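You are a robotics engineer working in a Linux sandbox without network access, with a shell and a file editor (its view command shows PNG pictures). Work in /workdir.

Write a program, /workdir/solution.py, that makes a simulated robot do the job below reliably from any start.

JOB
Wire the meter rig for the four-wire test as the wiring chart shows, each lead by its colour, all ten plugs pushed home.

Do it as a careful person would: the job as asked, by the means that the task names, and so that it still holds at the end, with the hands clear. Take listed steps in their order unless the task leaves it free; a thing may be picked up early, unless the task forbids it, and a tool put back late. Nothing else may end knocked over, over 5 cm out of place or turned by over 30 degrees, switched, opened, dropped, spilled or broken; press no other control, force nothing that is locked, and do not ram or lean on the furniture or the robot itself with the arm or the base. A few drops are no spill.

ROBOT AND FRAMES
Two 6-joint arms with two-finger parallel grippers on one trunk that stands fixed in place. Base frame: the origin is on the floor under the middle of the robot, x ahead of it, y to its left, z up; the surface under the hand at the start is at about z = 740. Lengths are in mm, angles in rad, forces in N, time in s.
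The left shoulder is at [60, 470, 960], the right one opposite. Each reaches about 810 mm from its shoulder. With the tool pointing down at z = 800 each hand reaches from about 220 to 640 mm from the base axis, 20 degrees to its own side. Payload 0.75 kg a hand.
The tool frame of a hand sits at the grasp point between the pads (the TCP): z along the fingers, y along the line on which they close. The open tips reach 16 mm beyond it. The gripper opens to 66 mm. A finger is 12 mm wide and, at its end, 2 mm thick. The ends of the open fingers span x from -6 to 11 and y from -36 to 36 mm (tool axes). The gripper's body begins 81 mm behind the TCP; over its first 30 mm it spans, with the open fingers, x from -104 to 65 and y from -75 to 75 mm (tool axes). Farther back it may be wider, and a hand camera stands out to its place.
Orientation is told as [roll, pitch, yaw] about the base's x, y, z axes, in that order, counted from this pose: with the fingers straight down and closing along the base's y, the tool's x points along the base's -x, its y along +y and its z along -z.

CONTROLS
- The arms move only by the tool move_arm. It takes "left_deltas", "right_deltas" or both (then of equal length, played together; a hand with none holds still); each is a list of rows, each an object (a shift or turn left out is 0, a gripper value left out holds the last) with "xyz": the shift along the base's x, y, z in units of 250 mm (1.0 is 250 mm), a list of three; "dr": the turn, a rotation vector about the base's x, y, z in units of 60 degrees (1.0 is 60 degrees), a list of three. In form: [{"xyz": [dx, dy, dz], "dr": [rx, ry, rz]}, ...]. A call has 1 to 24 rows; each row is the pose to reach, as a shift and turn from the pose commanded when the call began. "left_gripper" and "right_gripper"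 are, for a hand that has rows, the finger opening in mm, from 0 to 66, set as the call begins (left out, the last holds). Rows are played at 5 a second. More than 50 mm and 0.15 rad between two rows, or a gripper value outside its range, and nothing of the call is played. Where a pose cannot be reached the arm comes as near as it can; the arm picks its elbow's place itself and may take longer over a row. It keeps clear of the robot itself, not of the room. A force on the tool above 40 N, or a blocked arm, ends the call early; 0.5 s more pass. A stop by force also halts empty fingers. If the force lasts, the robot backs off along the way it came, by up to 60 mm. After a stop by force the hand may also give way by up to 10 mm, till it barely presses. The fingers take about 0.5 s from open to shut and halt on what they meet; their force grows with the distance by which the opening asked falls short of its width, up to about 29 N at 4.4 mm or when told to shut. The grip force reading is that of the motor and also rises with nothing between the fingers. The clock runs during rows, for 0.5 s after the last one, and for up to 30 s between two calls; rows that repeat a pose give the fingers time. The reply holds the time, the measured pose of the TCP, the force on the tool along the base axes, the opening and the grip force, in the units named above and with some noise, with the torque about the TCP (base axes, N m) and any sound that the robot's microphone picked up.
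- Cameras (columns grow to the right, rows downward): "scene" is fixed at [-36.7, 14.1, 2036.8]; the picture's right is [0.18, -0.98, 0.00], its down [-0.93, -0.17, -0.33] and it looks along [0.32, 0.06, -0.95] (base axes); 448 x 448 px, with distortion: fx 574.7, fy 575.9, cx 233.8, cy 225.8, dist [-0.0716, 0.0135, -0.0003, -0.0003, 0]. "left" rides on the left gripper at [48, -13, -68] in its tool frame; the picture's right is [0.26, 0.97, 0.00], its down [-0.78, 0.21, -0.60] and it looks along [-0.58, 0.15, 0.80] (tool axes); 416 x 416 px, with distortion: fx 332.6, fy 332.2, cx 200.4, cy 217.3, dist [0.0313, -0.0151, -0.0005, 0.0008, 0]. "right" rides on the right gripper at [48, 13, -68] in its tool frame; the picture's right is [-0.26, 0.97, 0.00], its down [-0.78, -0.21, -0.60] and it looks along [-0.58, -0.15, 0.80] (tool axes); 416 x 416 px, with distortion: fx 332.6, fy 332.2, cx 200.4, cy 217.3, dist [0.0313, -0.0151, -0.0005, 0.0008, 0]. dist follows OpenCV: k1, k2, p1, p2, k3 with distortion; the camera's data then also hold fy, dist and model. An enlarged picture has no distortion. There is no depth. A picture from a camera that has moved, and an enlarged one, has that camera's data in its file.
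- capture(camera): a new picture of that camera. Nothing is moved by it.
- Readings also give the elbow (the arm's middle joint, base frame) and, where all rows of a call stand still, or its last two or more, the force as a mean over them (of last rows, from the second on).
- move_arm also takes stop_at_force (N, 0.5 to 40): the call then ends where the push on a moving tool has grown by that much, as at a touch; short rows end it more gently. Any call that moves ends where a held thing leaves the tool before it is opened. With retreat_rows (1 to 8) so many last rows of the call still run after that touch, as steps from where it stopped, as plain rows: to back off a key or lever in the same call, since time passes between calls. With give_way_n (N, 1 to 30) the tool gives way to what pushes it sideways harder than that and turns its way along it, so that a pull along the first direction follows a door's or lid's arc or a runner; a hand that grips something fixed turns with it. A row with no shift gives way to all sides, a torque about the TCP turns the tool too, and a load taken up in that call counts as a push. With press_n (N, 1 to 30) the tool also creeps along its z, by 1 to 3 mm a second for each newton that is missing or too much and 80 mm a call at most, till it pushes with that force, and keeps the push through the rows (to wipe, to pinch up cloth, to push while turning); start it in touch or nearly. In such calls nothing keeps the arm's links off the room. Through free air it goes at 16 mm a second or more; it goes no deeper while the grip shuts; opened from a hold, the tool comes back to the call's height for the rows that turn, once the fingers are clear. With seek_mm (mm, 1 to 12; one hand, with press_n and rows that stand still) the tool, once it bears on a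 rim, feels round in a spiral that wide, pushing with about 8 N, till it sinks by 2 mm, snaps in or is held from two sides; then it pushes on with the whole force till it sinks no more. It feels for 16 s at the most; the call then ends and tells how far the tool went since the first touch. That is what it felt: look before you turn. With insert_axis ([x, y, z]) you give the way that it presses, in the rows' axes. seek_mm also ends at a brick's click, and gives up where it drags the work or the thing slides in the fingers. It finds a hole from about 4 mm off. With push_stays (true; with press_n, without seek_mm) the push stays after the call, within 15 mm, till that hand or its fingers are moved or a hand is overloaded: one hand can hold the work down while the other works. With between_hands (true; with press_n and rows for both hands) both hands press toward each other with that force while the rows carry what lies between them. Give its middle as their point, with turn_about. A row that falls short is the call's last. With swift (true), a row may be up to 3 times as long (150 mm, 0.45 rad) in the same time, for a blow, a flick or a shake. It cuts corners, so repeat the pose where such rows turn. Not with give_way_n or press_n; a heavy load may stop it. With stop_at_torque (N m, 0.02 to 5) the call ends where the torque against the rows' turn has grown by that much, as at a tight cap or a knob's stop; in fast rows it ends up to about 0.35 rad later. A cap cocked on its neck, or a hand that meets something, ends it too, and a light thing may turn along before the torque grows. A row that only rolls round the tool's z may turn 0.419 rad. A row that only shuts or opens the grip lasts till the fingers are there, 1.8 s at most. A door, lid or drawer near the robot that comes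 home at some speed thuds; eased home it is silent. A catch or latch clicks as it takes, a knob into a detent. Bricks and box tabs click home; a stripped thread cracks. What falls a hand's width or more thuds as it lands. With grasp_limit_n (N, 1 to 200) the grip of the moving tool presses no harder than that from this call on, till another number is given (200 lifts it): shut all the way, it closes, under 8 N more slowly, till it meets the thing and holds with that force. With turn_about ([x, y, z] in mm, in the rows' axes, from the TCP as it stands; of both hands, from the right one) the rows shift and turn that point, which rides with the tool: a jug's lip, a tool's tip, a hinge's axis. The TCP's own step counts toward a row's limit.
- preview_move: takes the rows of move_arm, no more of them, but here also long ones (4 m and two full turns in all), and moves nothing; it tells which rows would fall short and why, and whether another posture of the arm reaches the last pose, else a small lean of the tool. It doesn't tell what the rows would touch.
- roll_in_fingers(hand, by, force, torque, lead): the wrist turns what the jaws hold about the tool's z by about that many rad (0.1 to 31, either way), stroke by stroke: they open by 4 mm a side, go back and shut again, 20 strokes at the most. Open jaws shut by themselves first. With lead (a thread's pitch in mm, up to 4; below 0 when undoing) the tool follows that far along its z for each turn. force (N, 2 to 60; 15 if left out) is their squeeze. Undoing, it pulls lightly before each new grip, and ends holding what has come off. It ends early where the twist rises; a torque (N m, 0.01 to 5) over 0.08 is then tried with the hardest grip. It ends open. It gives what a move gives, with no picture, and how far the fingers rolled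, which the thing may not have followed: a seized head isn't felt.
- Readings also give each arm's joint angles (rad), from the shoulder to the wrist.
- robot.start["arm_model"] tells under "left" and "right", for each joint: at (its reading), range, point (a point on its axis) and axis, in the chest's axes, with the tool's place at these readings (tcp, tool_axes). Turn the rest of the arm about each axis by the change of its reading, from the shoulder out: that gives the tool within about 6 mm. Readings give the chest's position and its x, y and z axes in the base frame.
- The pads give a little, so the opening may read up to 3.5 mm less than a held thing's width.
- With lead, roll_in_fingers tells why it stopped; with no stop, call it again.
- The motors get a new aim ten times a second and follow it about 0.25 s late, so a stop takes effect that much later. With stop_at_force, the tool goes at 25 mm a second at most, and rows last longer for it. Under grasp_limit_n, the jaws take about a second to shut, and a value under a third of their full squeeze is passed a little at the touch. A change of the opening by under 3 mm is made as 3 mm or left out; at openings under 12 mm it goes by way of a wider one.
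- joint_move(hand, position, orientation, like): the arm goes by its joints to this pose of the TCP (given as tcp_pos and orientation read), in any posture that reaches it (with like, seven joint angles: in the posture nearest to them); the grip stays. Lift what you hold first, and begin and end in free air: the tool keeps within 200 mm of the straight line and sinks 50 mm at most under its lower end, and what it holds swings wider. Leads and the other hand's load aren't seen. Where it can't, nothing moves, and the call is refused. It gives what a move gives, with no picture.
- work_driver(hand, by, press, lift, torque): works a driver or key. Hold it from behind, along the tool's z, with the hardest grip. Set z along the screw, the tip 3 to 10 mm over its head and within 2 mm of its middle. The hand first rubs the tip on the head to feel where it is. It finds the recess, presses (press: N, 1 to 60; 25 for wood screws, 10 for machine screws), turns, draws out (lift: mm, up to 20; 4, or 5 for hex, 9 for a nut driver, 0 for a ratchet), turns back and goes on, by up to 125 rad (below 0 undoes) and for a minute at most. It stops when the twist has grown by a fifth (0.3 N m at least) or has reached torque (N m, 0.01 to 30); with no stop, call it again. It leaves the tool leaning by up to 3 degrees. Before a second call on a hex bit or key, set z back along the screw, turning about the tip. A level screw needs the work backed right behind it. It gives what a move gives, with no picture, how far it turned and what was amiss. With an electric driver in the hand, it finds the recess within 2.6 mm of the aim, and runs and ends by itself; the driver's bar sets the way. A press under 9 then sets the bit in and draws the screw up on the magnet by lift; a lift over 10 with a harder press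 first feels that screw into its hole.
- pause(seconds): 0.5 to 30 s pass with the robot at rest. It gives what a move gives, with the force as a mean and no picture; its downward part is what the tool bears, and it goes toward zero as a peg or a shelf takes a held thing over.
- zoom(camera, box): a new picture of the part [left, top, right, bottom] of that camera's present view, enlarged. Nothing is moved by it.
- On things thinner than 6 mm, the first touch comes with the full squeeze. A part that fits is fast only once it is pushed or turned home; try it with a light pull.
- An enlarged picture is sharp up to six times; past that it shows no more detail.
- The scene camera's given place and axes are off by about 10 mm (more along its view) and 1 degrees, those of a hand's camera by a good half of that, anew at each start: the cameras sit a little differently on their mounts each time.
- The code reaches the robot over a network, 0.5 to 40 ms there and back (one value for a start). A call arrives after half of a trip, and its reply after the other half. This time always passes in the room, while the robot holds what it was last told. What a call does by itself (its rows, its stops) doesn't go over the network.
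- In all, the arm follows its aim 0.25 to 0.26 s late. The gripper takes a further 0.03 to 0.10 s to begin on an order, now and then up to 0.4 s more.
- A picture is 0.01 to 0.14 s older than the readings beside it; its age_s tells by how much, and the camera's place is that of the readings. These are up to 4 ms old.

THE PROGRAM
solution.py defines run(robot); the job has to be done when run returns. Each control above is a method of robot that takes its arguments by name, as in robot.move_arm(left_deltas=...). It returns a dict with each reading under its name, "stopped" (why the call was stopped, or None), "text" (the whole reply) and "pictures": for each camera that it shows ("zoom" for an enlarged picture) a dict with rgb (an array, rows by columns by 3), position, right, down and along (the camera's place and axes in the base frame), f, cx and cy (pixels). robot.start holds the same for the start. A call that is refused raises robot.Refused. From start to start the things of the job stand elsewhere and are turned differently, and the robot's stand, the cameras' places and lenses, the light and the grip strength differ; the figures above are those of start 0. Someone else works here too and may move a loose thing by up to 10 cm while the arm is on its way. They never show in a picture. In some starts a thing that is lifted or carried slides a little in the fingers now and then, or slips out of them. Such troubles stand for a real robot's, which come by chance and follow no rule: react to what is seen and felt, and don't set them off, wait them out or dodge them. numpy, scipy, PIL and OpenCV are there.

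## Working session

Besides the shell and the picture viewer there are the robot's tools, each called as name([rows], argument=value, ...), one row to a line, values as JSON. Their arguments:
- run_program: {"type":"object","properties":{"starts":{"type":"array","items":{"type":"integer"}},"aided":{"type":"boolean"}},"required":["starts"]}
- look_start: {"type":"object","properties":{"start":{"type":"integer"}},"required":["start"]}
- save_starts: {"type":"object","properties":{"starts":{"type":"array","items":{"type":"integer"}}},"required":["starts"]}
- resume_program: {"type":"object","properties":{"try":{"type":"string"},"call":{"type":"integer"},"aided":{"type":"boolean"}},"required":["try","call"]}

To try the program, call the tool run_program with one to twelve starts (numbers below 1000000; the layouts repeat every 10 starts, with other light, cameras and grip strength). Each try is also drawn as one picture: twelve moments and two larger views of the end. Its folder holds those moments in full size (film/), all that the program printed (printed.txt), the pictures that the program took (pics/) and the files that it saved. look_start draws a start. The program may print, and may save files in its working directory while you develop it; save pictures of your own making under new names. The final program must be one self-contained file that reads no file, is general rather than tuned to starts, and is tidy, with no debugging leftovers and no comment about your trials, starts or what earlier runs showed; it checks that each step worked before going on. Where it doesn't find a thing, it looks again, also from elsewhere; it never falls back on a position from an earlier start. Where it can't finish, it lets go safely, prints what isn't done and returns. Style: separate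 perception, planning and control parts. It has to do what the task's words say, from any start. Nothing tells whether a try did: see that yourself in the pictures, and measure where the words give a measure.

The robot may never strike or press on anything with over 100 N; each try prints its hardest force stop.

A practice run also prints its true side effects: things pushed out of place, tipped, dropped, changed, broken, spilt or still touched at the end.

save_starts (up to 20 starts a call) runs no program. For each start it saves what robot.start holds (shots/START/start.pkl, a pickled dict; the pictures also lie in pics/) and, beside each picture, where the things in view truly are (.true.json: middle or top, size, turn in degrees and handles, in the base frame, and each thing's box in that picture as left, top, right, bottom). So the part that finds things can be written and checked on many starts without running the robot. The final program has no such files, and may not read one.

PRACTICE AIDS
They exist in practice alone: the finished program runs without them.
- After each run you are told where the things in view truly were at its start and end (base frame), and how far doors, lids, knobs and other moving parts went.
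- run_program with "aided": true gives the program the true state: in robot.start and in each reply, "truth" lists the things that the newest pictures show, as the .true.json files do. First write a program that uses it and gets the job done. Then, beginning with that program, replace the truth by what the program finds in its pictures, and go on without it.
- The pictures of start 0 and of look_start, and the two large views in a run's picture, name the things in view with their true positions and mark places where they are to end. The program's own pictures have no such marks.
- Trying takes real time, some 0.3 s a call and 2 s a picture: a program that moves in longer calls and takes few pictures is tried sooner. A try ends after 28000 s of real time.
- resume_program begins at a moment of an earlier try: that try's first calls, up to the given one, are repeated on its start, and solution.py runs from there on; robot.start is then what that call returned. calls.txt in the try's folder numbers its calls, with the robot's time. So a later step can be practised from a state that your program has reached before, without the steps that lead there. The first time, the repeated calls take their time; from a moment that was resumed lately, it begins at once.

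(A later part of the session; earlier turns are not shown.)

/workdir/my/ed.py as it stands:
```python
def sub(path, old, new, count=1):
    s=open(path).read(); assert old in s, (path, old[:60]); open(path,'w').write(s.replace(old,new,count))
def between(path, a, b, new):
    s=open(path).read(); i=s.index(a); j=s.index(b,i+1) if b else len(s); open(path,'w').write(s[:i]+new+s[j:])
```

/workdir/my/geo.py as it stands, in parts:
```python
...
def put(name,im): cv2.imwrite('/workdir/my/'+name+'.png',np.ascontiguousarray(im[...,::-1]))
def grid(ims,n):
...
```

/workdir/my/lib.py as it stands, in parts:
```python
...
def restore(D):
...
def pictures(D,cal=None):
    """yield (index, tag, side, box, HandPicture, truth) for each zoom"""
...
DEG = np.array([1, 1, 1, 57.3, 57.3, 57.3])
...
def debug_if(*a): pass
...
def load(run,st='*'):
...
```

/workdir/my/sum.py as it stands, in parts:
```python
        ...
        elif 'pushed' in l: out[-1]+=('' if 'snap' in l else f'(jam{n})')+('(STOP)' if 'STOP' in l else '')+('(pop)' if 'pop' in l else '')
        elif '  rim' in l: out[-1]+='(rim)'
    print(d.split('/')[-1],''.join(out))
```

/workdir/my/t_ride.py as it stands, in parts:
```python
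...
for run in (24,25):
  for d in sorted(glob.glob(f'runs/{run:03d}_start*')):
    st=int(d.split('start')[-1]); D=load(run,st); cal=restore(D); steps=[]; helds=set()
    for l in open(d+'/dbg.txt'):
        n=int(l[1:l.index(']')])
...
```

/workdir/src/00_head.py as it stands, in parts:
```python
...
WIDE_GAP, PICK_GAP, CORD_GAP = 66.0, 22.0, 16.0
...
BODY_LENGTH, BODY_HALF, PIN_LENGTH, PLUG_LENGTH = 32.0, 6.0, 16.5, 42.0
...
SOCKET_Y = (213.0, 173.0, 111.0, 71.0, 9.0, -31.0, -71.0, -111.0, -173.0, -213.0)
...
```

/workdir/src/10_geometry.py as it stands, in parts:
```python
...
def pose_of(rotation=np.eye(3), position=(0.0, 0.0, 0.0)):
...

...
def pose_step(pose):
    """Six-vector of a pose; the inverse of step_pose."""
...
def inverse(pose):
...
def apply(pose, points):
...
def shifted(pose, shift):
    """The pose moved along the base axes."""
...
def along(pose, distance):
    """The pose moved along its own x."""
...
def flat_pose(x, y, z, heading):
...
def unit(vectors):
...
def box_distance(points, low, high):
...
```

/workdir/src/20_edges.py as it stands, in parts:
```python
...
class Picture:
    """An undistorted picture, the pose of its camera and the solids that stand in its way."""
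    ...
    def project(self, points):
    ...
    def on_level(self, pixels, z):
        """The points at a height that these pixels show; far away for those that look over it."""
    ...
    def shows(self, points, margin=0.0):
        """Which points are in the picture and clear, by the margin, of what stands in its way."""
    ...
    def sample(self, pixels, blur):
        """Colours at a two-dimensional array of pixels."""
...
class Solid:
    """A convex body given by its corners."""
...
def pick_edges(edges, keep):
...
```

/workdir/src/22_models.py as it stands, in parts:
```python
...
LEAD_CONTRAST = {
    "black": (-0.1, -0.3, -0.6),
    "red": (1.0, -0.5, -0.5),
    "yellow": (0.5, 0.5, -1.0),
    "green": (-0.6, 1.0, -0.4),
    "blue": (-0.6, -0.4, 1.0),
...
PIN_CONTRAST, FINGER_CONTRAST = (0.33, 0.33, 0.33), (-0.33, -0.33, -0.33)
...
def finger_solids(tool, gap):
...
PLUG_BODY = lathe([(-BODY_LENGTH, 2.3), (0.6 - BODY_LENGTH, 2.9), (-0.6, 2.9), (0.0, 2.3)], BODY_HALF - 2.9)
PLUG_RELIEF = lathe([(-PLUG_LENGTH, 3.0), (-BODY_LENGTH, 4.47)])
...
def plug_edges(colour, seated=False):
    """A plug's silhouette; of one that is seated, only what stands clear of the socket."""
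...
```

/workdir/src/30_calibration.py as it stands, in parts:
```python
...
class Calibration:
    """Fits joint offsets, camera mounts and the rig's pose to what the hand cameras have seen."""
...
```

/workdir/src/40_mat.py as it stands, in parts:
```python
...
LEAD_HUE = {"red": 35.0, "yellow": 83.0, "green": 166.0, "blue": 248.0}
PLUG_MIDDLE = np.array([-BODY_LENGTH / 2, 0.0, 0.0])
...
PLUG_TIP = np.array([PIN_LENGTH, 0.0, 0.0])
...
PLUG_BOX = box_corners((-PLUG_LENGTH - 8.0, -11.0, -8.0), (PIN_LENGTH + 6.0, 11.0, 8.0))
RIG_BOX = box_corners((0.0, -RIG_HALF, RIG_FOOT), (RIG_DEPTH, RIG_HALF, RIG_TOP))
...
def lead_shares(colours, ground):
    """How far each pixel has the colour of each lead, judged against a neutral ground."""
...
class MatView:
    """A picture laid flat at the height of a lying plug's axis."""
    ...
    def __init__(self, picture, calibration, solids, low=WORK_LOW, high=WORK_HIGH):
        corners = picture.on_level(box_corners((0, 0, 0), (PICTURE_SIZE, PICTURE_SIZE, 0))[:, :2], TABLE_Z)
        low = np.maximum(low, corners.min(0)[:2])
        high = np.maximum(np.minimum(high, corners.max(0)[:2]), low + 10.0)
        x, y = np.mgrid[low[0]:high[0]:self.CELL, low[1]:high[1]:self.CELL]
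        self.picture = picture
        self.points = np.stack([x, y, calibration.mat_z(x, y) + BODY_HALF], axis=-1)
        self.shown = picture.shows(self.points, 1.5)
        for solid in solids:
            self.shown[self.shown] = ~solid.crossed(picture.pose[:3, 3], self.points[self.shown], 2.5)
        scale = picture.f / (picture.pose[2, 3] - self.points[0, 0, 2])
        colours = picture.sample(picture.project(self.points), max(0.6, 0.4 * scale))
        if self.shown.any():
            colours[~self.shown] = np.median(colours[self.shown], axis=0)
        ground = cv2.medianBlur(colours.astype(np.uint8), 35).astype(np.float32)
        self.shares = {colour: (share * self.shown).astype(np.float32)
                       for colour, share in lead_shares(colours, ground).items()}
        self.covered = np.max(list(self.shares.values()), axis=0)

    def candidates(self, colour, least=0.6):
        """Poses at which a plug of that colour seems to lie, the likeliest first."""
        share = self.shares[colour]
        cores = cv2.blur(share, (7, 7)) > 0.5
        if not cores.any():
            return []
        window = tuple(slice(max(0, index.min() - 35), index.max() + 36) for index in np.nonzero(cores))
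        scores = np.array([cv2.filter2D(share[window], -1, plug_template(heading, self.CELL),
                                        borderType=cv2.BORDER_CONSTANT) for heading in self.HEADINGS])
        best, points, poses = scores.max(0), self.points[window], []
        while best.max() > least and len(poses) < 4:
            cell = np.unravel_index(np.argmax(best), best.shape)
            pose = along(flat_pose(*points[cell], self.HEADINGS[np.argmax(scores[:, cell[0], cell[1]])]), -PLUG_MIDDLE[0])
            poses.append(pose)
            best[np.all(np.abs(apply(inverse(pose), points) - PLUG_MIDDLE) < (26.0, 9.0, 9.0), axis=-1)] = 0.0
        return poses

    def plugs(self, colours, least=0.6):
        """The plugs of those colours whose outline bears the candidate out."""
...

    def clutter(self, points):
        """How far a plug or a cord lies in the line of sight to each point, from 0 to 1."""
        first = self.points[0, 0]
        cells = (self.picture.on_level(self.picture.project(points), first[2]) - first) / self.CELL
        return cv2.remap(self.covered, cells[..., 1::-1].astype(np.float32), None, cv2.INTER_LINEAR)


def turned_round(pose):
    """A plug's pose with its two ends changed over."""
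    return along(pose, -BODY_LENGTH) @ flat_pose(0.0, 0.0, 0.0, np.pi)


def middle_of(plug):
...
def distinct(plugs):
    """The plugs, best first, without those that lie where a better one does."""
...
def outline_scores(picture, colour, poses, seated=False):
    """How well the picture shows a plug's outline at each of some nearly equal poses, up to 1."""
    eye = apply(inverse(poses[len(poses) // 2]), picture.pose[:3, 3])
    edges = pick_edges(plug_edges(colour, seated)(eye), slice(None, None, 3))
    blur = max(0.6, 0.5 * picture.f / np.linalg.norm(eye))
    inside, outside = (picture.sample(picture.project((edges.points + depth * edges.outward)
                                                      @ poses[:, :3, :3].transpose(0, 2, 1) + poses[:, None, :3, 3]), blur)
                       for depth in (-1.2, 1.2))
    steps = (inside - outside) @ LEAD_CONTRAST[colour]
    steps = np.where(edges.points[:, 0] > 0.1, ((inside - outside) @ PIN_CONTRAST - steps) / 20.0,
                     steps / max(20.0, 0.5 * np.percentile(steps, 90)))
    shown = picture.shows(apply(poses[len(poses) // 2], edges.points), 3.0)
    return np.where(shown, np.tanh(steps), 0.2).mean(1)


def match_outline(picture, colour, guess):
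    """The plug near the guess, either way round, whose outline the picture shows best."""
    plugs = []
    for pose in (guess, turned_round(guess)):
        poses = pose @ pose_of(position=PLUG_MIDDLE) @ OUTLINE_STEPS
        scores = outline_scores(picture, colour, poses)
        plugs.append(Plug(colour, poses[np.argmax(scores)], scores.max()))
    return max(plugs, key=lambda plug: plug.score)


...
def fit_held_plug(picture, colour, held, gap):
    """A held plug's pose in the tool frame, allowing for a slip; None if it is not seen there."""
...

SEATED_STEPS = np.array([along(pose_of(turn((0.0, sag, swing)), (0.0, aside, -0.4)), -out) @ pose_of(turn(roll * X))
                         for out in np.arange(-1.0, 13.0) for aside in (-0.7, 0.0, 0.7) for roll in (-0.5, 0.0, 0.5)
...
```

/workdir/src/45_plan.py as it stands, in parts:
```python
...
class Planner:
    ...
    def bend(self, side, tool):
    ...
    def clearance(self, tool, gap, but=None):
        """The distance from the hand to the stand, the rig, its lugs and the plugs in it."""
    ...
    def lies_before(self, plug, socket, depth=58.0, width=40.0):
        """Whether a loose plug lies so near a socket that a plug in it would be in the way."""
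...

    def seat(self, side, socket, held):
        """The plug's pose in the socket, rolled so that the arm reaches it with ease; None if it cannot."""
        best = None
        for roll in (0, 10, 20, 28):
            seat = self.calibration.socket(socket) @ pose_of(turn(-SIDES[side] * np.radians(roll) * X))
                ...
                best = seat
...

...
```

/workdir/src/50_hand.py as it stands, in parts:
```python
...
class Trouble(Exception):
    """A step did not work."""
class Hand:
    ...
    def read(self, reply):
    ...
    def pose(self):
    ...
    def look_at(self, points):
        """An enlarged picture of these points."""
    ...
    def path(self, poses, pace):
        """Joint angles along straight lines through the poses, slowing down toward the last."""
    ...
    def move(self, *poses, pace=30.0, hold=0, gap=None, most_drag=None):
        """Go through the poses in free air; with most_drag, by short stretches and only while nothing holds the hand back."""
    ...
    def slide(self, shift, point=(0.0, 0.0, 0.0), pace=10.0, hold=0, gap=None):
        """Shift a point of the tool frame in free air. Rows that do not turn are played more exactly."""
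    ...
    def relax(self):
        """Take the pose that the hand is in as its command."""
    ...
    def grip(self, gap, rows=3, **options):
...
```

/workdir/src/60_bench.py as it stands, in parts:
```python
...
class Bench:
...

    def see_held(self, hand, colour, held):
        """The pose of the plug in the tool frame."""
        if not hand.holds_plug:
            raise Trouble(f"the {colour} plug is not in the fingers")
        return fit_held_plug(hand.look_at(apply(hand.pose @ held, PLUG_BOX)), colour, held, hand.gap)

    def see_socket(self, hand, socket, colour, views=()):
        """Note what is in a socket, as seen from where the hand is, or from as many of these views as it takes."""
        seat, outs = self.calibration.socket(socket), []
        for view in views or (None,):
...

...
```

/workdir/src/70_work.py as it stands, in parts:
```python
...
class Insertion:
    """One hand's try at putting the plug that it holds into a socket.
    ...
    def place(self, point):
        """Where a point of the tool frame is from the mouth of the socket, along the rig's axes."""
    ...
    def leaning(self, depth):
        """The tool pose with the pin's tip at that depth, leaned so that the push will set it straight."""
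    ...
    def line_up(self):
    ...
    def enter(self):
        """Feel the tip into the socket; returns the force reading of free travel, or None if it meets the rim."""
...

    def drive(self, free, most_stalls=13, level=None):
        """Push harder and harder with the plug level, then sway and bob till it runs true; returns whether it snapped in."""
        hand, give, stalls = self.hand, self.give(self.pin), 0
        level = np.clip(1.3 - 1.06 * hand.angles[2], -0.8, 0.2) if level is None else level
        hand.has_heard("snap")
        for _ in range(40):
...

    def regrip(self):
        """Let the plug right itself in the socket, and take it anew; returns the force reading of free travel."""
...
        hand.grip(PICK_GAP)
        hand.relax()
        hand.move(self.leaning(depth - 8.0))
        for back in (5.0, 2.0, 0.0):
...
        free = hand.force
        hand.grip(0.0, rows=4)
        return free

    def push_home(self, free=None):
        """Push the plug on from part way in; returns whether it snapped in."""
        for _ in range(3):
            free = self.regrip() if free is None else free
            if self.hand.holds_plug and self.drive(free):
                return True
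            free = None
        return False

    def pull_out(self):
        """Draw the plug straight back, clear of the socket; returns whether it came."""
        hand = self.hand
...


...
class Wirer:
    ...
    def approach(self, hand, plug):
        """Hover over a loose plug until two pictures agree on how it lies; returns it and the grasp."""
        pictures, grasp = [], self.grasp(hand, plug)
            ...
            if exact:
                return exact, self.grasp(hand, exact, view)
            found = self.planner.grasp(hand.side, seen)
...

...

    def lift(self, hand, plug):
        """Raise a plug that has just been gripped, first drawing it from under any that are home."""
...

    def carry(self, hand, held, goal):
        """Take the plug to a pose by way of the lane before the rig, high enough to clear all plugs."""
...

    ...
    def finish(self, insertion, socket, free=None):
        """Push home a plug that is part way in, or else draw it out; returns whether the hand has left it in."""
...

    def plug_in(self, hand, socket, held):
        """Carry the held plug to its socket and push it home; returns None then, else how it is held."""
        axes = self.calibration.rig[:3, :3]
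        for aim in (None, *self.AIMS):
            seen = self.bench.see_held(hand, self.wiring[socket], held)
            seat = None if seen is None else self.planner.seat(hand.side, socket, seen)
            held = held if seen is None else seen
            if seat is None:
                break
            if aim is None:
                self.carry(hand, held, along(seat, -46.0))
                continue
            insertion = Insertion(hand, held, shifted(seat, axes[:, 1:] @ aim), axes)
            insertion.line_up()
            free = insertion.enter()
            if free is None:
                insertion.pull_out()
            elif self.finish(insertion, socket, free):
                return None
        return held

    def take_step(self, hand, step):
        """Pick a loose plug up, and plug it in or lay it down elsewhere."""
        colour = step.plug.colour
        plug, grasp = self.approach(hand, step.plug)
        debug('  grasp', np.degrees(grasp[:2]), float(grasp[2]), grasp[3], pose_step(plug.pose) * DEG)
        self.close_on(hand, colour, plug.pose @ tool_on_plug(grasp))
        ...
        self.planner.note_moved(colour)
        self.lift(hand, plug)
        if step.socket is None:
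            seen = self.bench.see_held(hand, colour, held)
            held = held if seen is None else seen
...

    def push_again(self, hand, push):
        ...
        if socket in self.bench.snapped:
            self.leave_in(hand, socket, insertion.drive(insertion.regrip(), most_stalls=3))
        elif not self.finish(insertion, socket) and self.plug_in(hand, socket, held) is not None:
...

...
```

```bash
cd /workdir; cat > /tmp/p4.py <<'E'
exec(open('my/ed.py').read())
p='src/40_mat.py'
between(p,'    def clutter(self','def turned_round','''    def clutter(self, points, but=None):
        """How far a plug or a cord lies in the line of sight to each point, from 0 to 1."""
        first = self.points[0, 0]
        cells = (self.picture.on_level(self.picture.project(points), first[2]) - first) / self.CELL
        covered = np.max([share for colour, share in self.shares.items() if colour != but], axis=0)
        return cv2.remap(covered, cells[..., 1::-1].astype(np.float32), None, cv2.INTER_LINEAR)

    def shows_cord_over(self, plug):
        """Whether a cord lies across the front half of a plug, or just before it."""
        body = apply(plug.pose, np.outer(np.arange(-15.0, 0.0), X)[None] + BODY_HALF * Z)
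        pin = apply(plug.pose, np.outer(np.arange(7.0, 24.0), X)[None] + 2.0 * Z)
        return max(self.clutter(body, but=plug.colour).max(), self.clutter(pin).max()) > 0.7


''')
sub(p,'''        self.covered = np.max(list(self.shares.values()), axis=0)
''','')
sub(p,'''SEATED_STEPS =''','''def cord_on_pin(picture, colour, held):
    """Whether the cord of another lead rides on the pin of a held plug."""
    points = apply(picture.tool @ held, np.outer(np.arange(3.0, 13.0), X)[None] + 2.0 * Z)
    shares = lead_shares(picture.sample(picture.project(points), 2.0), np.zeros(3))
    return any(np.sum((shares[other] > 0.99) & picture.shows(points, 1.0)) >= 2 for other in LEAD_HUE if other != colour)


SEATED_STEPS =''')
p='src/60_bench.py'
between(p,'    def see_held(self','    def see_socket','''    def see_held(self, hand, colour, held):
        """The pose of the plug in the tool frame, or None if it is not made out; and whether a cord rides on its pin."""
        if not hand.holds_plug:
            raise Trouble(f"the {colour} plug is not in the fingers")
        picture = hand.look_at(apply(hand.pose @ held, PLUG_BOX))
        seen = fit_held_plug(picture, colour, held, hand.gap)
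        return seen, seen is not None and cord_on_pin(picture, colour, seen)

''')
p='src/70_work.py'
sub(p,'''    def drive(self, free, most_stalls=13, level=None):''','''    def drive(self, free, level, most_stalls=13):''')
sub(p,'''        level = np.clip(1.3 - 1.06 * hand.angles[2], -0.8, 0.2) if level is None else level
''','')
between(p,'    def regrip(self','    def pull_out','''    def regrip(self):
        """Let the plug right itself in the socket and take it anew; returns the free force reading and the pinch's height."""
        hand, depth = self.hand, min(self.place(self.tip)[0], PIN_LENGTH - self.DETENT)
        hand.grip(PICK_GAP)
        hand.relax()
        hand.move(self.leaning(depth - 8.0))
        for back in (5.0, 2.0, 0.0):
            hand.slide(self.axes @ ((depth - back) * X - self.place(self.tip)), self.tip)
        free = hand.force
        hand.grip(0.0, rows=4)
        return free, self.place(self.pinch)[2]

    def push_home(self, free=None):
        """Push the plug on from part way in; returns whether it snapped in."""
        if free is not None and self.drive(free, np.clip(1.3 - 1.06 * self.hand.angles[2], -0.8, 0.2)):
            return True
        for lower in (0.0, 0.7):
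            free, level = self.regrip()
            if self.hand.holds_plug and self.drive(free, level - lower):
                return True
        return False

''')
sub(p,'insertion.drive(insertion.regrip(), most_stalls=3)','insertion.drive(*insertion.regrip(), most_stalls=3)')
between(p,'    def lift(self','    def carry(self','''    def lift(self, hand, plug, overlaid):
        """Raise a plug that has just been gripped, first drawing it from under any cord and any plug that is home."""
        rig, back = self.calibration.rig, np.zeros(3)
        under = max(apply(inverse(rig) @ plug.pose, PLUG_BOX)[:, 0]) + PLUG_LENGTH
        if under > 0 and any(self.planner.lies_before(plug, socket, 85.0, 35.0) for socket in self.bench.seated):
            back = -under * rig[:3, 0]
        if overlaid:
            back = max(back, self.planner.way_back(hand.side, hand.pose, plug), key=np.linalg.norm)
        if back.any():
            hand.slide(4.0 * Z)
            hand.slide(back, pace=7.0)
        hand.slide((self.LIFT - 4.0 * back.any()) * Z, hold=1)

''')
sub(p,'returns it and the grasp."""','returns it and the last view."""')
sub(p,'return exact, self.grasp(hand, exact, view)','return exact, view')
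sub(p,'''        plug, grasp = self.approach(hand, step.plug)
''','''        plug, view = self.approach(hand, step.plug)
        grasp = self.grasp(hand, plug, view)
''')
sub(p,"pose_step(plug.pose) * DEG)","pose_step(plug.pose) * DEG, 'OVERLAID' * bool(view.shows_cord_over(plug)))")
sub(p,'self.lift(hand, plug)','self.lift(hand, plug, view.shows_cord_over(plug))')
sub(p,'seen = self.bench.see_held(hand, colour, held)','seen, _ = self.bench.see_held(hand, colour, held)')
between(p,'    def plug_in(self','    def take_step','''    def plug_in(self, hand, socket, held):
        """Carry the held plug to its socket and push it home; returns None then, else how it is held."""
        axes = self.calibration.rig[:3, :3]
        for aim in (None, *self.AIMS):
            seen, ridden = self.bench.see_held(hand, self.wiring[socket], held)
            debug_if(ridden, '  RIDDEN')
            seat = None if seen is None or ridden else self.planner.seat(hand.side, socket, seen)
            held = held if seen is None else seen
            if seat is None:
                break
            if aim is None:
                self.carry(hand, held, along(seat, -46.0))
                continue
            insertion = Insertion(hand, held, shifted(seat, axes[:, 1:] @ aim), axes)
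            insertion.line_up()
            free = insertion.enter()
            if free is not None:
                return None if self.finish(insertion, socket, free) else held
            insertion.pull_out()
        return held

''')
sub('src/45_plan.py','''    def seat(self''','''    def way_back(self, side, tool, plug):
        """The shift that draws a gripped plug back along itself, as far as there is room to get its pin from under a cord."""
        back = -unit(plug.pose[:3, 0] * (X + Y))
        for distance in (48.0, 36.0, 24.0):
            ends = [shifted(tool, distance * back + up * Z) for up in (4.0, self.HOVER)]
            if all(self.bend(side, end) >= self.LEAST_BEND and self.clearance(end, PICK_GAP) > 8.0 for end in ends):
                return distance * back
        return np.zeros(3)

    def seat(self''')
E
python3 /tmp/p4.py; sed -i "s/        elif '  rim' in l/        elif 'OVERLAID' in l: out[-1]+='~'\n        elif 'RIDDEN' in l: out[-1]+='(ridden)'\n        elif '  rim' in l/" my/sum.py; python3 my/top.py 025 18 119 127; cat my/top.py
```

```text
# usage: top.py run start [first last]  - top-down mosaic at each survey
exec(open('my/lib.py').read())
D=load(int(sys.argv[1]),int(sys.argv[2])); cal=restore(D); lo,hi=(int(sys.argv[3]),int(sys.argv[4])) if len(sys.argv)>3 else (0,9999)
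groups=[]
for i,tag,s,box,p,tr in pictures(D,cal):
    if tag=='survey' and lo<=i<=hi:
        if groups and groups[-1][-1][0]==i-1: groups[-1].append((i,p))
        else: groups.append([(i,p)])
x,y=np.mgrid[580:200:-1.55,440:-330:-1.55]; pts=np.stack([x,y,cal.mat_z(x,y)+5],-1); ims=[]
for g in groups[:15]:
    out=np.zeros(x.shape+(3,),np.float32); best=np.full(x.shape,1e9)
    for i,p in g:
        ok=p.shows(pts,1.5); d=np.where(ok,np.abs(y-p.pose[1,3]),1e9); c=p.sample(p.project(pts),0.5)
        out[d<best]=c[d<best]; best=np.minimum(best,d)
    im=np.ascontiguousarray(np.clip(255*(out/255.)**0.8,0,255).astype(np.uint8)); cv2.putText(im,str(g[-1][0]+1),(4,240),0,0.5,(255,255,0),1); ims.append(im)
put('show',grid(ims,3))
```

View /workdir/my/show.png

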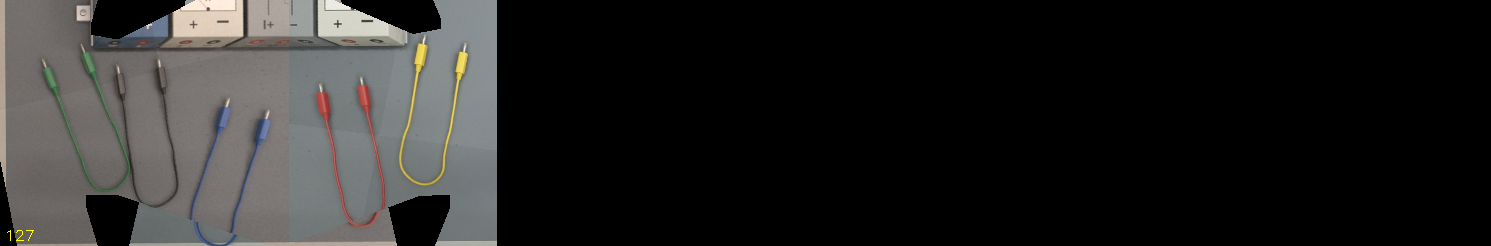

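```bash
cd /workdir; cat > my/t_miss.py <<'E'
exec(open('my/lib.py').read())
import re,glob
from collections import Counter
tot=Counter(); miss=Counter(); cases=[]
for run in (24,25):
  for d in sorted(glob.glob(f'runs/{run:03d}_start*')):
    st=int(d.split('start')[-1]); D=load(run,st); line=[]
    for l in open(d+'/dbg.txt'):
        if '] loose' not in l: continue
        n=int(l[1:l.index(']')])
        if D['log'][n-1][3]!='survey': continue
        found=[(m[1],float(m[2]),float(m[3]),float(m[5])) for m in re.finditer(r'(\w{3})\((-?\d+),(-?\d+),(-?\d+);([\d.]+)\)',l)]
        T={(t['name'][:3],*np.round(t['centre']).tolist()) for k in range(n-8,n) for t in D['log'][k][2].get('truth') or [] if t['name'].endswith('plug') and t['centre'][2]<768}
        T=[t for i,t in enumerate(sorted(T)) if not any(u[0]==t[0] and np.hypot(u[1]-t[1],u[2]-t[2])<4 for u in sorted(T)[:i])]
        s=''
        for c,x,y,z in T:
            sc=max([f[3] for f in found if f[0]==c and np.hypot(f[1]-x,f[2]-y)<16],default=0)
            tot[c]+=1
            if sc<0.7: miss[c]+=1; s+=f' {c}({x:.0f},{y:.0f},{z:.0f}){sc or ""}'; cases.append((run,st,n,c,x,y,z))
        for f in found:
            if not any(f[0]==c and np.hypot(f[1]-x,f[2]-y)<16 for c,x,y,z in T): s+=f' FALSE{f}'
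        if s: line.append(f'[{n}]{s}')
    print(st,' '.join(line)[:520])
print(tot,miss); pickle.dump(cases,open('my/miss.pkl','wb'))
E
python3 my/t_miss.py
```

```text
0 [129] bla(428,198,746) [571] bla(384,245,747)0.68 [635] bla(384,205,748)0.64
1 [127] bla(443,215,746)0.68 [160] bla(443,215,747)0.6 [233] bla(443,215,747)0.61 [245] bla(443,215,747)0.6 [315] bla(421,355,747)0.64 [422] bla(400,273,750) [489] bla(402,262,751) bla(448,259,747) [553] bla(403,155,753) blu(410,135,747)0.68 [575] bla(407,156,750) [610] bla(380,120,748)0.69 [677] bla(385,114,747)0.63 blu(438,168,750)0.69 FALSE('blu', 428.0, -141.0, 0.61) [700] bla(385,114,747) blu(438,168,750)0.65 [723] bla(385,114,747)0.61 blu(438,168,750)0.67 [746] bla(385,114,747) blu(438,168,750)0.64 [769] bla(38
3 [127] bla(477,199,746) [159] bla(477,200,747) [222] bla(477,201,747) FALSE('red', 496.0, 218.0, 0.61) FALSE('bla', 461.0, 212.0, 0.6) [304] bla(477,201,747) [338] bla(477,201,747) [404] bla(477,201,747) [474] bla(477,201,747) [509] bla(467,196,747) [571] bla(466,195,747) [607] bla(466,195,747) [671] bla(466,195,747) [741] bla(457,185,747) [785] bla(457,184,747) [850] bla(457,184,747) [918] bla(457,184,747)
7 
11 [127] bla(443,215,746)0.64 bla(459,277,746)0.68 [195] bla(443,215,746)0.65 bla(459,277,746)0.62 [226] bla(443,215,746)0.68 bla(459,277,746)0.63 [293] bla(459,277,746) [316] bla(443,215,746)0.63 bla(459,277,746)0.6 [352] bla(443,215,746)0.64 bla(459,277,746) [416] bla(459,277,746)0.61 FALSE('blu', 417.0, -139.0, 0.62) [480] bla(459,277,746) [522] bla(459,276,747)0.62 [581] bla(458,273,747)0.61 [648] bla(459,272,747) [686] bla(443,215,746)0.68 bla(459,272,747) [748] bla(459,272,747) [785] bla(459,272,747) [845] bla(4
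12 [127] FALSE('bla', 506.0, -165.0, 0.69) FALSE('bla', 507.0, 226.0, 0.63) [162] FALSE('bla', 507.0, 177.0, 0.63) [733] FALSE('bla', 504.0, 159.0, 0.75) FALSE('red', 415.0, 247.0, 0.67) FALSE('bla', 506.0, -164.0, 0.62) [798] FALSE('bla', 506.0, -164.0, 0.64) [862] FALSE('bla', 380.0, 67.0, 0.63) FALSE('yel', 503.0, 146.0, 0.62) [900] FALSE('bla', 362.0, -22.0, 0.65) FALSE('bla', 508.0, 46.0, 0.64) [932] FALSE('bla', 506.0, -70.0, 0.62) [1003] FALSE('bla', 506.0, -18.0, 0.63) [1078] bla(378,219,747) FALSE('bla', 507.
14 [194] bla(391,136,747)0.6 [263] bla(371,109,747)0.65 bla(391,136,747) [332] bla(391,136,747) [365] bla(391,136,747) [426] bla(391,136,747) [526] bla(391,136,747)
15 [127] bla(397,139,746)0.68 [160] bla(384,141,747)0.68 [236] bla(355,102,747)0.62 bla(384,141,747)0.66 [304] bla(384,142,747) [338] bla(361,116,747)0.66 bla(384,142,747) [399] bla(384,141,747)0.63 [466] bla(384,141,747)0.67 [568] bla(384,141,747)0.66 [634] bla(384,141,747)
16 [127] bla(420,140,746)0.66 [160] bla(422,138,747)0.68 [226] bla(422,138,747)0.62 [292] bla(422,138,747) FALSE('bla', 463.0, 86.0, 0.61) [325] bla(422,138,747) [388] bla(421,138,747) [449] bla(421,138,747) FALSE('bla', 464.0, 41.0, 0.64) [481] bla(299,323,747) FALSE('bla', 464.0, 44.0, 0.64) [548] bla(302,323,747) FALSE('bla', 463.0, 41.0, 0.61) [589] bla(282,232,747) FALSE('bla', 463.0, 41.0, 0.61) [650] bla(289,176,747) FALSE('bla', 463.0, 43.0, 0.69) [719] bla(283,183,748) [758] bla(283,183,748) FALSE('bla', 463.
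18 [127] bla(462,251,746) bla(472,188,746) [192] bla(462,251,746) bla(472,188,746) [306] bla(462,251,746) bla(472,188,746) FALSE('bla', 432.0, 186.0, 0.64) [370] bla(462,251,746) bla(472,188,746) [453] bla(462,251,746) bla(472,188,746) FALSE('bla', 434.0, 187.0, 0.67) [494] bla(462,251,746) bla(472,188,746) FALSE('bla', 440.0, 187.0, 0.67) [553] bla(461,250,747) bla(472,188,746) [645] bla(462,250,747) bla(472,188,746) FALSE('bla', 439.0, 187.0, 0.67) [685] bla(462,250,747) bla(472,188,746) [815] bla(462,250,747) bla(4
Counter({'yel': 305, 'bla': 301, 'gre': 198, 'blu': 139, 'red': 54}) Counter({'bla': 153, 'blu': 11})
```

```bash
cd /workdir; cat > my/t_blk.py <<'E'
exec(open('my/lib.py').read())
import re,glob
# data set: survey groups with truth
sets=[]
for run in (24,25,20,19,18):
  for d in sorted(glob.glob(f'runs/{run:03d}_start*')):
    st=int(d.split('start')[-1])
    try: D=load(run,st); cal=restore(D)
    except Exception as e: print(d,e); continue
    groups=[]
    for i,tag,s,box,p,tr in pictures(D,cal):
        if tag=='survey':
            if not groups or groups[-1][-1][0]!=i-1: groups.append([])
            groups[-1].append((i,p,tr))
    keep=[]
    for g in groups:
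        T={}
        for i,p,tr in g:
            for t in tr or []:
                if t['name'].endswith('plug'): T[t['name'],*np.round(np.array(t['centre'])/3)]=t
        blk=sorted(tuple(np.round(t['centre'][:2])) for t in T.values() if t['name'].startswith('bla') and t['centre'][2]<768)
        if len(g)==8 and blk and not any(len(k)==len(blk) and np.abs(np.subtract(k,blk)).max()<8 for k in keep) and len(keep)<4:
            keep.append(blk)
            for i,p,tr in g: p.rgb=p.rgb.astype(np.uint8)
            sets.append((run,st,g[-1][0]+1,[(p.rgb,p.f,p.centre,p.pose,p.blockers and p.tool) for i,p,tr in g],list(T.values()),cal.rig))
    print(d,len(keep),end='; ')
pickle.dump(sets,open('my/blk.pkl','wb')); print(len(sets))
E
python3 my/t_blk.py; sed -n '/^class HandPicture/,/^class [A-Z]/p' src/*.py | head -20; grep -n "def mat_z" -A6 src/30_calibration.py
```

```text
runs/024_start0 4; runs/024_start1 4; runs/024_start3 4; runs/024_start7 4; runs/025_start11 4; runs/025_start12 4; runs/025_start14 4; runs/025_start15 4; runs/025_start16 4; runs/025_start18 4; runs/020_start9 0; runs/019_start9 0; runs/018_start2 4; runs/018_start5 4; runs/018_start6 4; runs/018_start7 4; runs/018_start8 4; runs/018_start9 4; 64
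class HandPicture(Picture):
    """A picture of a hand's camera, placed by the model of its arm."""

    def __init__(self, data, model, angles, gap):
        self.data, self.told = data, reported_camera(data)
        self.angles = model.angles_at(self.told, angles)
        self.tool = model.tool(self.angles)
        super().__init__(data, self.tool @ model.mount, finger_solids(self.tool, gap))


def fit_fingers(overview, details, gap, mount):
    """Fit of the tool's pose in its camera's frame; None if the fingers do not stand out."""
    spread, pose = [8.0] * 3 + [0.012] * 3, inverse(mount)
    for pictures, reaches in (([overview], (14, 10, 6, 4, 2, 1)), (details, (2, 1, 0.6, 0.4, 0.4))):
        views = [(Picture(picture.data, np.eye(4)), finger_edges(gap)) for picture in pictures]
        fit = fit_edges(views, pose, spread, reaches, prior=inverse(mount))
        pose = fit.pose
    return fit if fit.found >= 150 and fit.share >= 0.9 else None


83:    def mat_z(self, x, y):
84-        """The height of the mat, on which the rig stands."""
85-        normal, foot = self.rig[:3, 2], apply(self.rig, RIG_FOOT * Z)
86-        return foot[2] - normal[0] * (x - foot[0]) - normal[1] * (y - foot[1])
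87-
88-    def socket(self, index):
89-        """The pose of a plug that is home in a socket."""
```

```bash
cd /workdir; cat > my/blkset.py <<'E'
exec(open('my/lib.py').read())
class Cal:
    def __init__(s,rig): s.rig=rig
    mat_z=Calibration.mat_z
def blksets():
    for run,st,n,pics,T,rig in pickle.load(open('my/blk.pkl','rb')):
        P=[Picture(dict(rgb=rgb,f=f,cx=c[0],cy=c[1]),pose,finger_solids(tool,66.0)) for rgb,f,c,pose,tool in pics]
        cal=Cal(rig); solids=[Solid(apply(rig,RIG_BOX))]
        for t in T:
            if t['centre'][2]>=768:
                k=np.argmin([abs(apply(rig,np.array([0,y,0.]))[1]-t['centre'][1]) for y in SOCKET_Y])
                solids.append(Solid(apply(rig@pose_of(position=(0,SOCKET_Y[k],0)),np.vstack([PLUG_BODY.corners,PLUG_RELIEF.corners]))))
        L=[t for t in T if t['centre'][2]<768]; L=[t for i,t in enumerate(L) if not any(u['name']==t['name'] and np.linalg.norm(np.subtract(u['centre'],t['centre']))<5 for u in L[:i])]
        yield (run,st,n),P,cal,solids,L
def true_pose(t,cal):
    x,y,z=t['centre']; return along(flat_pose(x,y,cal.mat_z(x,y)+6+max(0,z-746.5),np.radians(t['yaw']+90)),13.0)
E
cat > my/t_blk2.py <<'E'
exec(open('my/blkset.py').read())
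ims=[]
for key,P,cal,solids,L in blksets():
    for t in L:
        if not t['name'].startswith('bla'): continue
        pose=true_pose(t,cal); x,y=np.mgrid[30:-70:-0.5,22:-22:-0.5]; pts=apply(pose,np.stack([x,y,0*x],-1))
        best=max(P,key=lambda p:p.shows(pts[::10,::10],1).mean()+1e-4*-np.linalg.norm(p.pose[:3,3]-pose[:3,3]))
        found=[q for p in P if p.shows(pts[100:101,44],1).all() for q in MatView(p,cal,solids,pose[:2,3]-100,pose[:2,3]+100).plugs(['black'],0.3) if np.linalg.norm(middle_of(q)-apply(pose,PLUG_MIDDLE))<14]
        sc=max([q.score for q in found],default=0)
        im=np.ascontiguousarray(np.clip(best.sample(best.project(pts),0.5)*1.5,0,255).astype(np.uint8)); cv2.putText(im,f'{key[1]} {sc:.2f}',(2,12),0,0.4,(255,255,0),1); ims.append((sc,im))
ims.sort(key=lambda a:a[0]); print(len(ims),np.round([a[0] for a in ims],2))
put('show',grid([a[1] for a in ims[:54]],18))
E
python3 my/t_blk2.py
```

```text
113 [0.   0.   0.   0.   0.44 0.46 0.46 0.5  0.51 0.52 0.54 0.55 0.55 0.55 0.59 0.6  0.6  0.61 0.61 0.61 0.61 0.63 0.63 0.64 0.64 0.66 0.66 0.67 0.67 0.67 0.67 0.68 0.69 0.69 0.7  0.7  0.71 0.71 0.72
 0.73 0.73 0.73 0.74 0.74 0.76 0.76 0.76 0.76 0.77 0.77 0.77 0.79 0.79 0.79 0.8  0.82 0.83 0.83 0.83 0.84 0.84 0.84 0.85 0.85 0.85 0.85 0.85 0.85 0.86 0.87 0.87 0.87 0.87 0.88 0.88 0.88 0.89 0.9
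 0.9  0.91 0.91 0.92 0.92 0.92 0.92 0.92 0.92 0.93 0.93 0.93 0.93 0.93 0.94 0.94 0.94 0.95 0.95 0.95 0.95 0.95 0.95 0.96 0.96 0.96 0.96 0.96 0.96 0.96 0.96 0.96 0.96 0.97 0.98]
```

View /workdir/my/show.png

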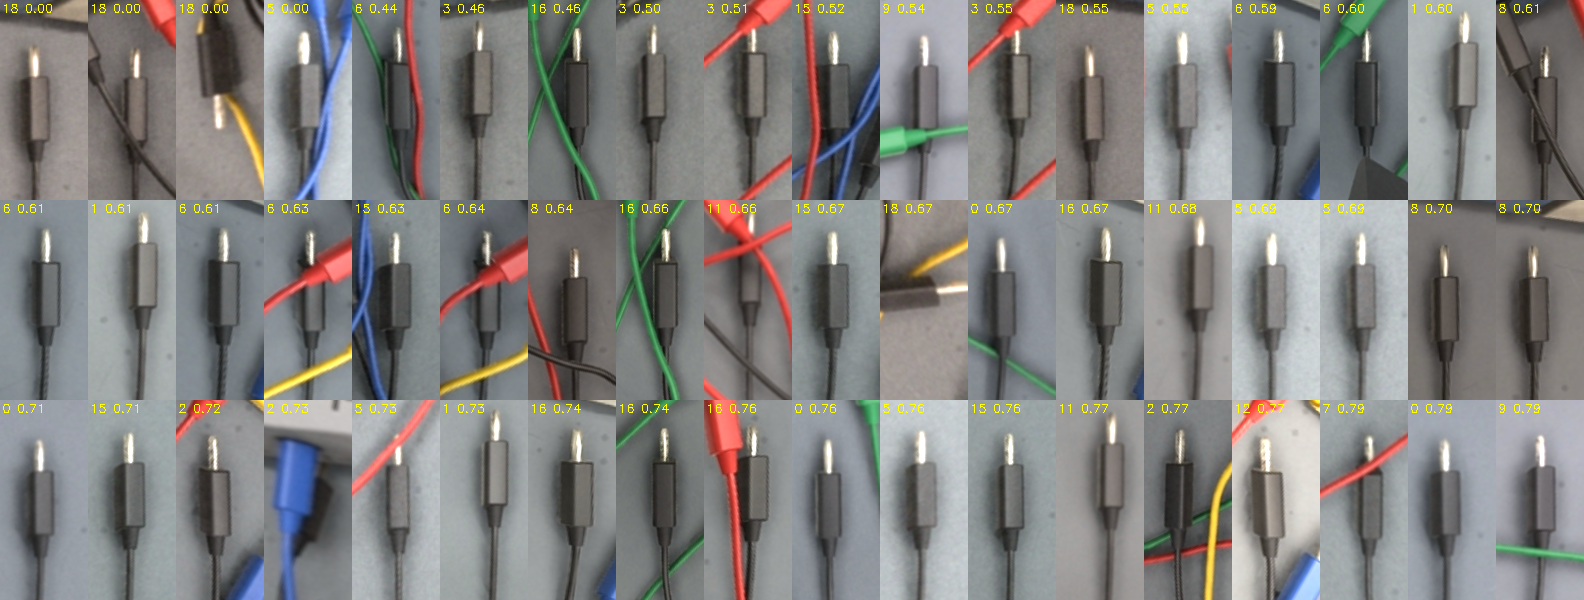

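```bash
cd /workdir; cat > my/t_blk3.py <<'E'
exec(open('my/blkset.py').read())
import sys
for f in sys.argv[2:]: exec(open(f).read())
cols=list(LEAD_CONTRAST) if sys.argv[1]=='all' else ['black']
hits={c:[] for c in cols}; false={c:[] for c in cols}; t0=time.process_time(); fl=[]; flips=0
for key,P,cal,solids,L in blksets():
    found=[(q,p) for p in P for q in MatView(p,cal,solids).plugs(cols,0.5)]
    into=inverse(cal.rig); src={id(q):p for q,p in found}
    found=[q for q in distinct([q for q,p in found]) if box_distance(apply(into@q.pose,0.5*PLUG_TIP),RIG_BOX.min(0),RIG_BOX.max(0))>-3]
    used=set()
    for t in L:
        c=t['name'].split()[0]
        if c not in cols: continue
        pose=true_pose(t,cal); m=[q for q in found if q.colour==c and np.linalg.norm((middle_of(q)-apply(pose,PLUG_MIDDLE))[:2])<16]
        used|={id(q) for q in m}; hits[c].append(max([q.score for q in m],default=0))
        flips+=any(q.pose[:3,0]@pose[:3,0]<0.8 and q.score>=0.7 for q in m)
    for q in found:
        if id(q) not in used: false[q.colour].append(q.score); fl.append((q,src[id(q)],key))
for c in cols:
    h,f=np.array(hits[c]),np.array(false[c]); print(c,len(h),'hit',[int((h>=s).sum()) for s in(.6,.7,.8)],'false',[int((f>=s).sum()) for s in(.6,.7,.8)])
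print('flips',flips,'cpu',round(time.process_time()-t0))
ims=[]
for q,p,key in sorted(fl,key=lambda a:-a[0].score)[:18]:
    x,y=np.mgrid[30:-70:-0.5,22:-22:-0.5]; pts=apply(q.pose,np.stack([x,y,0*x],-1))
    im=np.ascontiguousarray(np.clip(p.sample(p.project(pts),0.5)*1.5,0,255).astype(np.uint8)); cv2.putText(im,f'{key[1]} {q.colour[:3]}{q.score:.2f}',(2,12),0,0.35,(255,255,0),1); ims.append(im)
if ims: put('show',grid(ims,len(ims)))
E
cat > /tmp/v1.py <<'E'
def outline_scores(picture, colour, poses, seated=False):
    eye = apply(inverse(poses[len(poses) // 2]), picture.pose[:3, 3])
    edges = pick_edges(plug_edges(colour, seated)(eye), slice(None, None, 3))
    blur = max(0.6, 0.4 * picture.f / np.linalg.norm(eye))
    inside, rim, outside = (picture.sample(picture.project((edges.points + depth * edges.outward)
                                                      @ poses[:, :3, :3].transpose(0, 2, 1) + poses[:, None, :3, 3]), blur)
                       for depth in (-1.2, -0.4, 1.2))
    steps = np.maximum((inside - outside) @ LEAD_CONTRAST[colour], (rim - outside) @ LEAD_CONTRAST[colour])
    on_pin = edges.points[:, 0] > 0.1
    steps = np.where(on_pin, ((inside - outside) @ PIN_CONTRAST - steps) / 20.0,
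                     steps / max(LEAST, 0.35 * np.percentile(steps, 90)))
    shown = picture.shows(apply(poses[len(poses) // 2], edges.points), 3.0)
    return np.average(np.where(shown, np.tanh(steps), 0.2), axis=1, weights=1 + PINW * on_pin)
LEAST, PINW = 10.0, 1.0
E
python3 my/t_blk3.py black & python3 my/t_blk3.py black /tmp/v1.py; wait
```

```text
black 113 hit [94, 75, 61] false [10, 0, 0]
flips 2 cpu 143
black 113 hit [108, 102, 86] false [60, 14, 1]
flips 2 cpu 150
```

View /workdir/my/show.png

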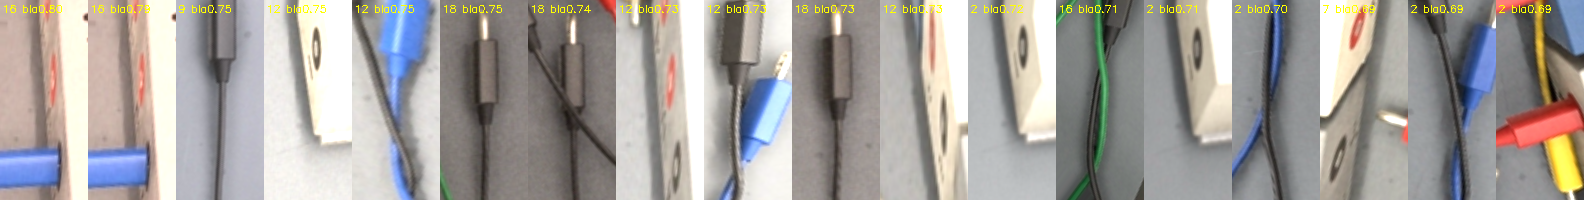

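```bash
cd /workdir; cat > my/t_blk4.py <<'E'
exec(open('my/blkset.py').read())
import sys,os
def cands(view,close):
    keep=view.shares['black']
    if close: view.shares['black']=cv2.morphologyEx(keep,cv2.MORPH_CLOSE,cv2.getStructuringElement(cv2.MORPH_ELLIPSE,(close,close)))
    c=view.candidates('black'); view.shares['black']=keep; return c
if not os.path.exists('my/blkc.pkl'):
    C=[]
    for key,P,cal,solids,L in blksets():
        V=[MatView(p,cal,solids) for p in P]; C.append({k:[cands(v,k) for v in V] for k in(0,7)})
    pickle.dump(C,open('my/blkc.pkl','wb'))
C=pickle.load(open('my/blkc.pkl','rb')); exec(open(sys.argv[2]).read()); exec(' '.join(sys.argv[3:]))
h=[];f=[];t0=time.process_time(); fl=[]; flips=0; n=0
for (key,P,cal,solids,L),c in zip(blksets(),C):
    found=[(match_outline(p,'black',g),p) for p,G in zip(P,c[int(sys.argv[1])]) for g in G]; n+=len(found)
    into=inverse(cal.rig); src={id(q):p for q,p in found}
    found=[q for q in distinct([q for q,p in found]) if box_distance(apply(into@q.pose,0.5*PLUG_TIP),RIG_BOX.min(0),RIG_BOX.max(0))>-3]
    used=set()
    for t in L:
        if t['name'][:3]!='bla': continue
        pose=true_pose(t,cal); m=[q for q in found if np.linalg.norm((middle_of(q)-apply(pose,PLUG_MIDDLE+(-4,0,0)))[:2])<17]
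        used|={id(q) for q in m}; h.append(max([q.score for q in m],default=0))
        flips+=any(q.pose[:3,0]@pose[:3,0]<0.8 and q.score>=0.7 for q in m)
    for q in found:
        if id(q) not in used: f.append(q.score); fl.append((q,src[id(q)],key))
h,f=np.array(h),np.array(f); print(sys.argv[1:],n,len(h),'hit',[int((h>=s).sum()) for s in(.5,.6,.7,.8)],'false',[int((f>=s).sum()) for s in(.5,.6,.7,.8)],'flips',flips,'cpu',round(time.process_time()-t0))
ims=[]
for q,p,key in sorted(fl,key=lambda a:-a[0].score)[:18]:
    x,y=np.mgrid[30:-70:-0.5,22:-22:-0.5]; pts=apply(q.pose,np.stack([x,y,0*x],-1))
    im=np.ascontiguousarray(np.clip(p.sample(p.project(pts),0.5)*1.5,0,255).astype(np.uint8)); cv2.putText(im,f'{key[1]} {q.colour[:3]}{q.score:.2f}',(2,12),0,0.35,(255,255,0),1); ims.append(im)
put('show',grid(ims,len(ims)))
E
cat > /tmp/v2.py <<'E'
def outline_scores(picture, colour, poses, seated=False):
    eye = apply(inverse(poses[len(poses) // 2]), picture.pose[:3, 3])
    edges = pick_edges(plug_edges(colour, seated)(eye), slice(None, None, 3))
    blur = max(0.6, 0.4 * picture.f / np.linalg.norm(eye))
    inside, rim, outside = (picture.sample(picture.project((edges.points + depth * edges.outward)
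                                                      @ poses[:, :3, :3].transpose(0, 2, 1) + poses[:, None, :3, 3]), blur)
                       for depth in (-1.2, -0.4, 1.2))
    steps = np.maximum((inside - outside) @ LEAD_CONTRAST[colour], (rim - outside) @ LEAD_CONTRAST[colour])
    on_pin = edges.points[:, 0] > 0.1
    steps = np.where(on_pin, ((inside - outside) @ PIN_CONTRAST - PIN0) / PINS,
                     steps / max(LEAST, 0.35 * np.percentile(steps, 90)))
    shown = picture.shows(apply(poses[len(poses) // 2], edges.points), 3.0)
    return np.average(np.where(shown, np.tanh(steps), HID), axis=1, weights=1 + PINW * on_pin)
LEAST, PINW, PIN0, PINS, HID = 10.0, 1.0, 10.0, 20.0, 0.2
E
python3 my/t_blk4.py 0 /tmp/v2.py; python3 my/t_blk4.py 7 /tmp/v2.py "PIN0=0" & python3 my/t_blk4.py 7 /tmp/v2.py; wait;  python3 my/t_blk4.py 7 /tmp/v2.py "PIN0=5;PINW=0.5;HID=0" & python3 my/t_blk4.py 7 /tmp/v2.py "PIN0=5;LEAST=7;HID=0"; wait
```

```text
['0', '/tmp/v2.py'] 1072 113 hit [109, 108, 97, 76] false [75, 18, 1, 1] flips 1 cpu 29
['7', '/tmp/v2.py'] 1170 113 hit [110, 110, 106, 97] false [82, 20, 1, 1] flips 1 cpu 42
['7', '/tmp/v2.py', 'PIN0=0'] 1170 113 hit [111, 111, 108, 102] false [197, 46, 9, 1] flips 1 cpu 42
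['7', '/tmp/v2.py', 'PIN0=5;PINW=0.5;HID=0'] 1170 113 hit [111, 111, 106, 99] false [120, 25, 5, 1] flips 1 cpu 40
['7', '/tmp/v2.py', 'PIN0=5;LEAST=7;HID=0'] 1170 113 hit [111, 110, 108, 102] false [129, 37, 7, 1] flips 1 cpu 40
```

```bash
cd /workdir; python3 my/t_blk3.py all > /tmp/old.txt & sleep 3; cat > /tmp/p5.py <<'E'
exec(open('my/ed.py').read())
p='src/40_mat.py'
between(p,'    blur = max(0.6, 0.5 * picture.f / np.linalg.norm(eye))','def match_outline','''    blur = max(0.6, 0.4 * picture.f / np.linalg.norm(eye))
    inside, rim, outside = (picture.sample(picture.project((edges.points + depth * edges.outward)
                                                           @ poses[:, :3, :3].transpose(0, 2, 1) + poses[:, None, :3, 3]), blur)
                            for depth in (-1.2, -0.4, 1.2))
    steps = np.maximum((inside - outside) @ LEAD_CONTRAST[colour], (rim - outside) @ LEAD_CONTRAST[colour])
    on_pin = edges.points[:, 0] > 0.1
    steps = np.where(on_pin, ((inside - outside) @ PIN_CONTRAST - np.maximum(steps, 0.0) - 10.0 * (colour == "black")) / 20.0,
                     steps / max(10.0, 0.35 * np.percentile(steps, 90)))
    shown = picture.shows(apply(poses[len(poses) // 2], edges.points), 3.0)
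    return np.average(np.where(shown, np.tanh(steps), 0.2), axis=1, weights=1.0 + on_pin * (colour == "black"))


''')
sub(p,'''        share = self.shares[colour]
''','''        share = self.shares[colour]
        if colour == "black":  # its top may shine as bright as the mat
            share = cv2.morphologyEx(share, cv2.MORPH_CLOSE, cv2.getStructuringElement(cv2.MORPH_ELLIPSE, (7, 7)))
''')
E
python3 /tmp/p5.py; sed -i 's/apply(pose,PLUG_MIDDLE))\[:2\])<16/apply(pose,PLUG_MIDDLE+(-4,0,0)))[:2])<17/' my/t_blk3.py; python3 my/t_blk3.py all; wait; cat /tmp/old.txt; cat my/t_seat.py
```

```text
black 113 hit [110, 106, 96] false [17, 1, 1]
red 66 hit [66, 66, 66] false [3, 1, 0]
yellow 106 hit [106, 106, 105] false [0, 0, 0]
green 102 hit [102, 102, 102] false [0, 0, 0]
blue 71 hit [71, 71, 71] false [2, 0, 0]
flips 1 cpu 271
black 113 hit [94, 75, 61] false [9, 0, 0]
red 66 hit [66, 66, 66] false [5, 0, 0]
yellow 106 hit [106, 106, 105] false [1, 0, 0]
green 102 hit [102, 102, 99] false [0, 0, 0]
blue 71 hit [71, 71, 71] false [0, 0, 0]
flips 2 cpu 235
exec(open('my/lib.py').read())
import re
for run,st in ((15,0),(16,1),(16,3),(16,4)):
  D=load(run,st); cal=restore(D); want={}
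  for l in open(glob.glob(f'runs/{run:03d}_start{st}/dbg.txt')[0]):
    m=re.match(r'\[(\d+)\]\s+seated (\w+)',l)
    if m: want[int(m[1])-1]=m[2]
  out=[]
  for i,tag,s,box,p,tr in pictures(D,cal):
    if i in want:
        k=min([k for k in range(10) if WIRING[k]==want[i]],key=lambda k:np.linalg.norm(p.project(apply(cal.socket(k),PLUG_MIDDLE))-208))
        debug=lambda *a: out.append(f'{a[1][:3]}{k} {a[2]:.2f} {a[4]} x{a[3][0]:.1f}')
        fit_seated_plug(p,WIRING[k],cal.socket(k))
  print(run,st,' | '.join(o for o in out if o.startswith('bla') or float(o.split()[1])<0.75 or abs(float(o.split('x')[-1]))>1))
```

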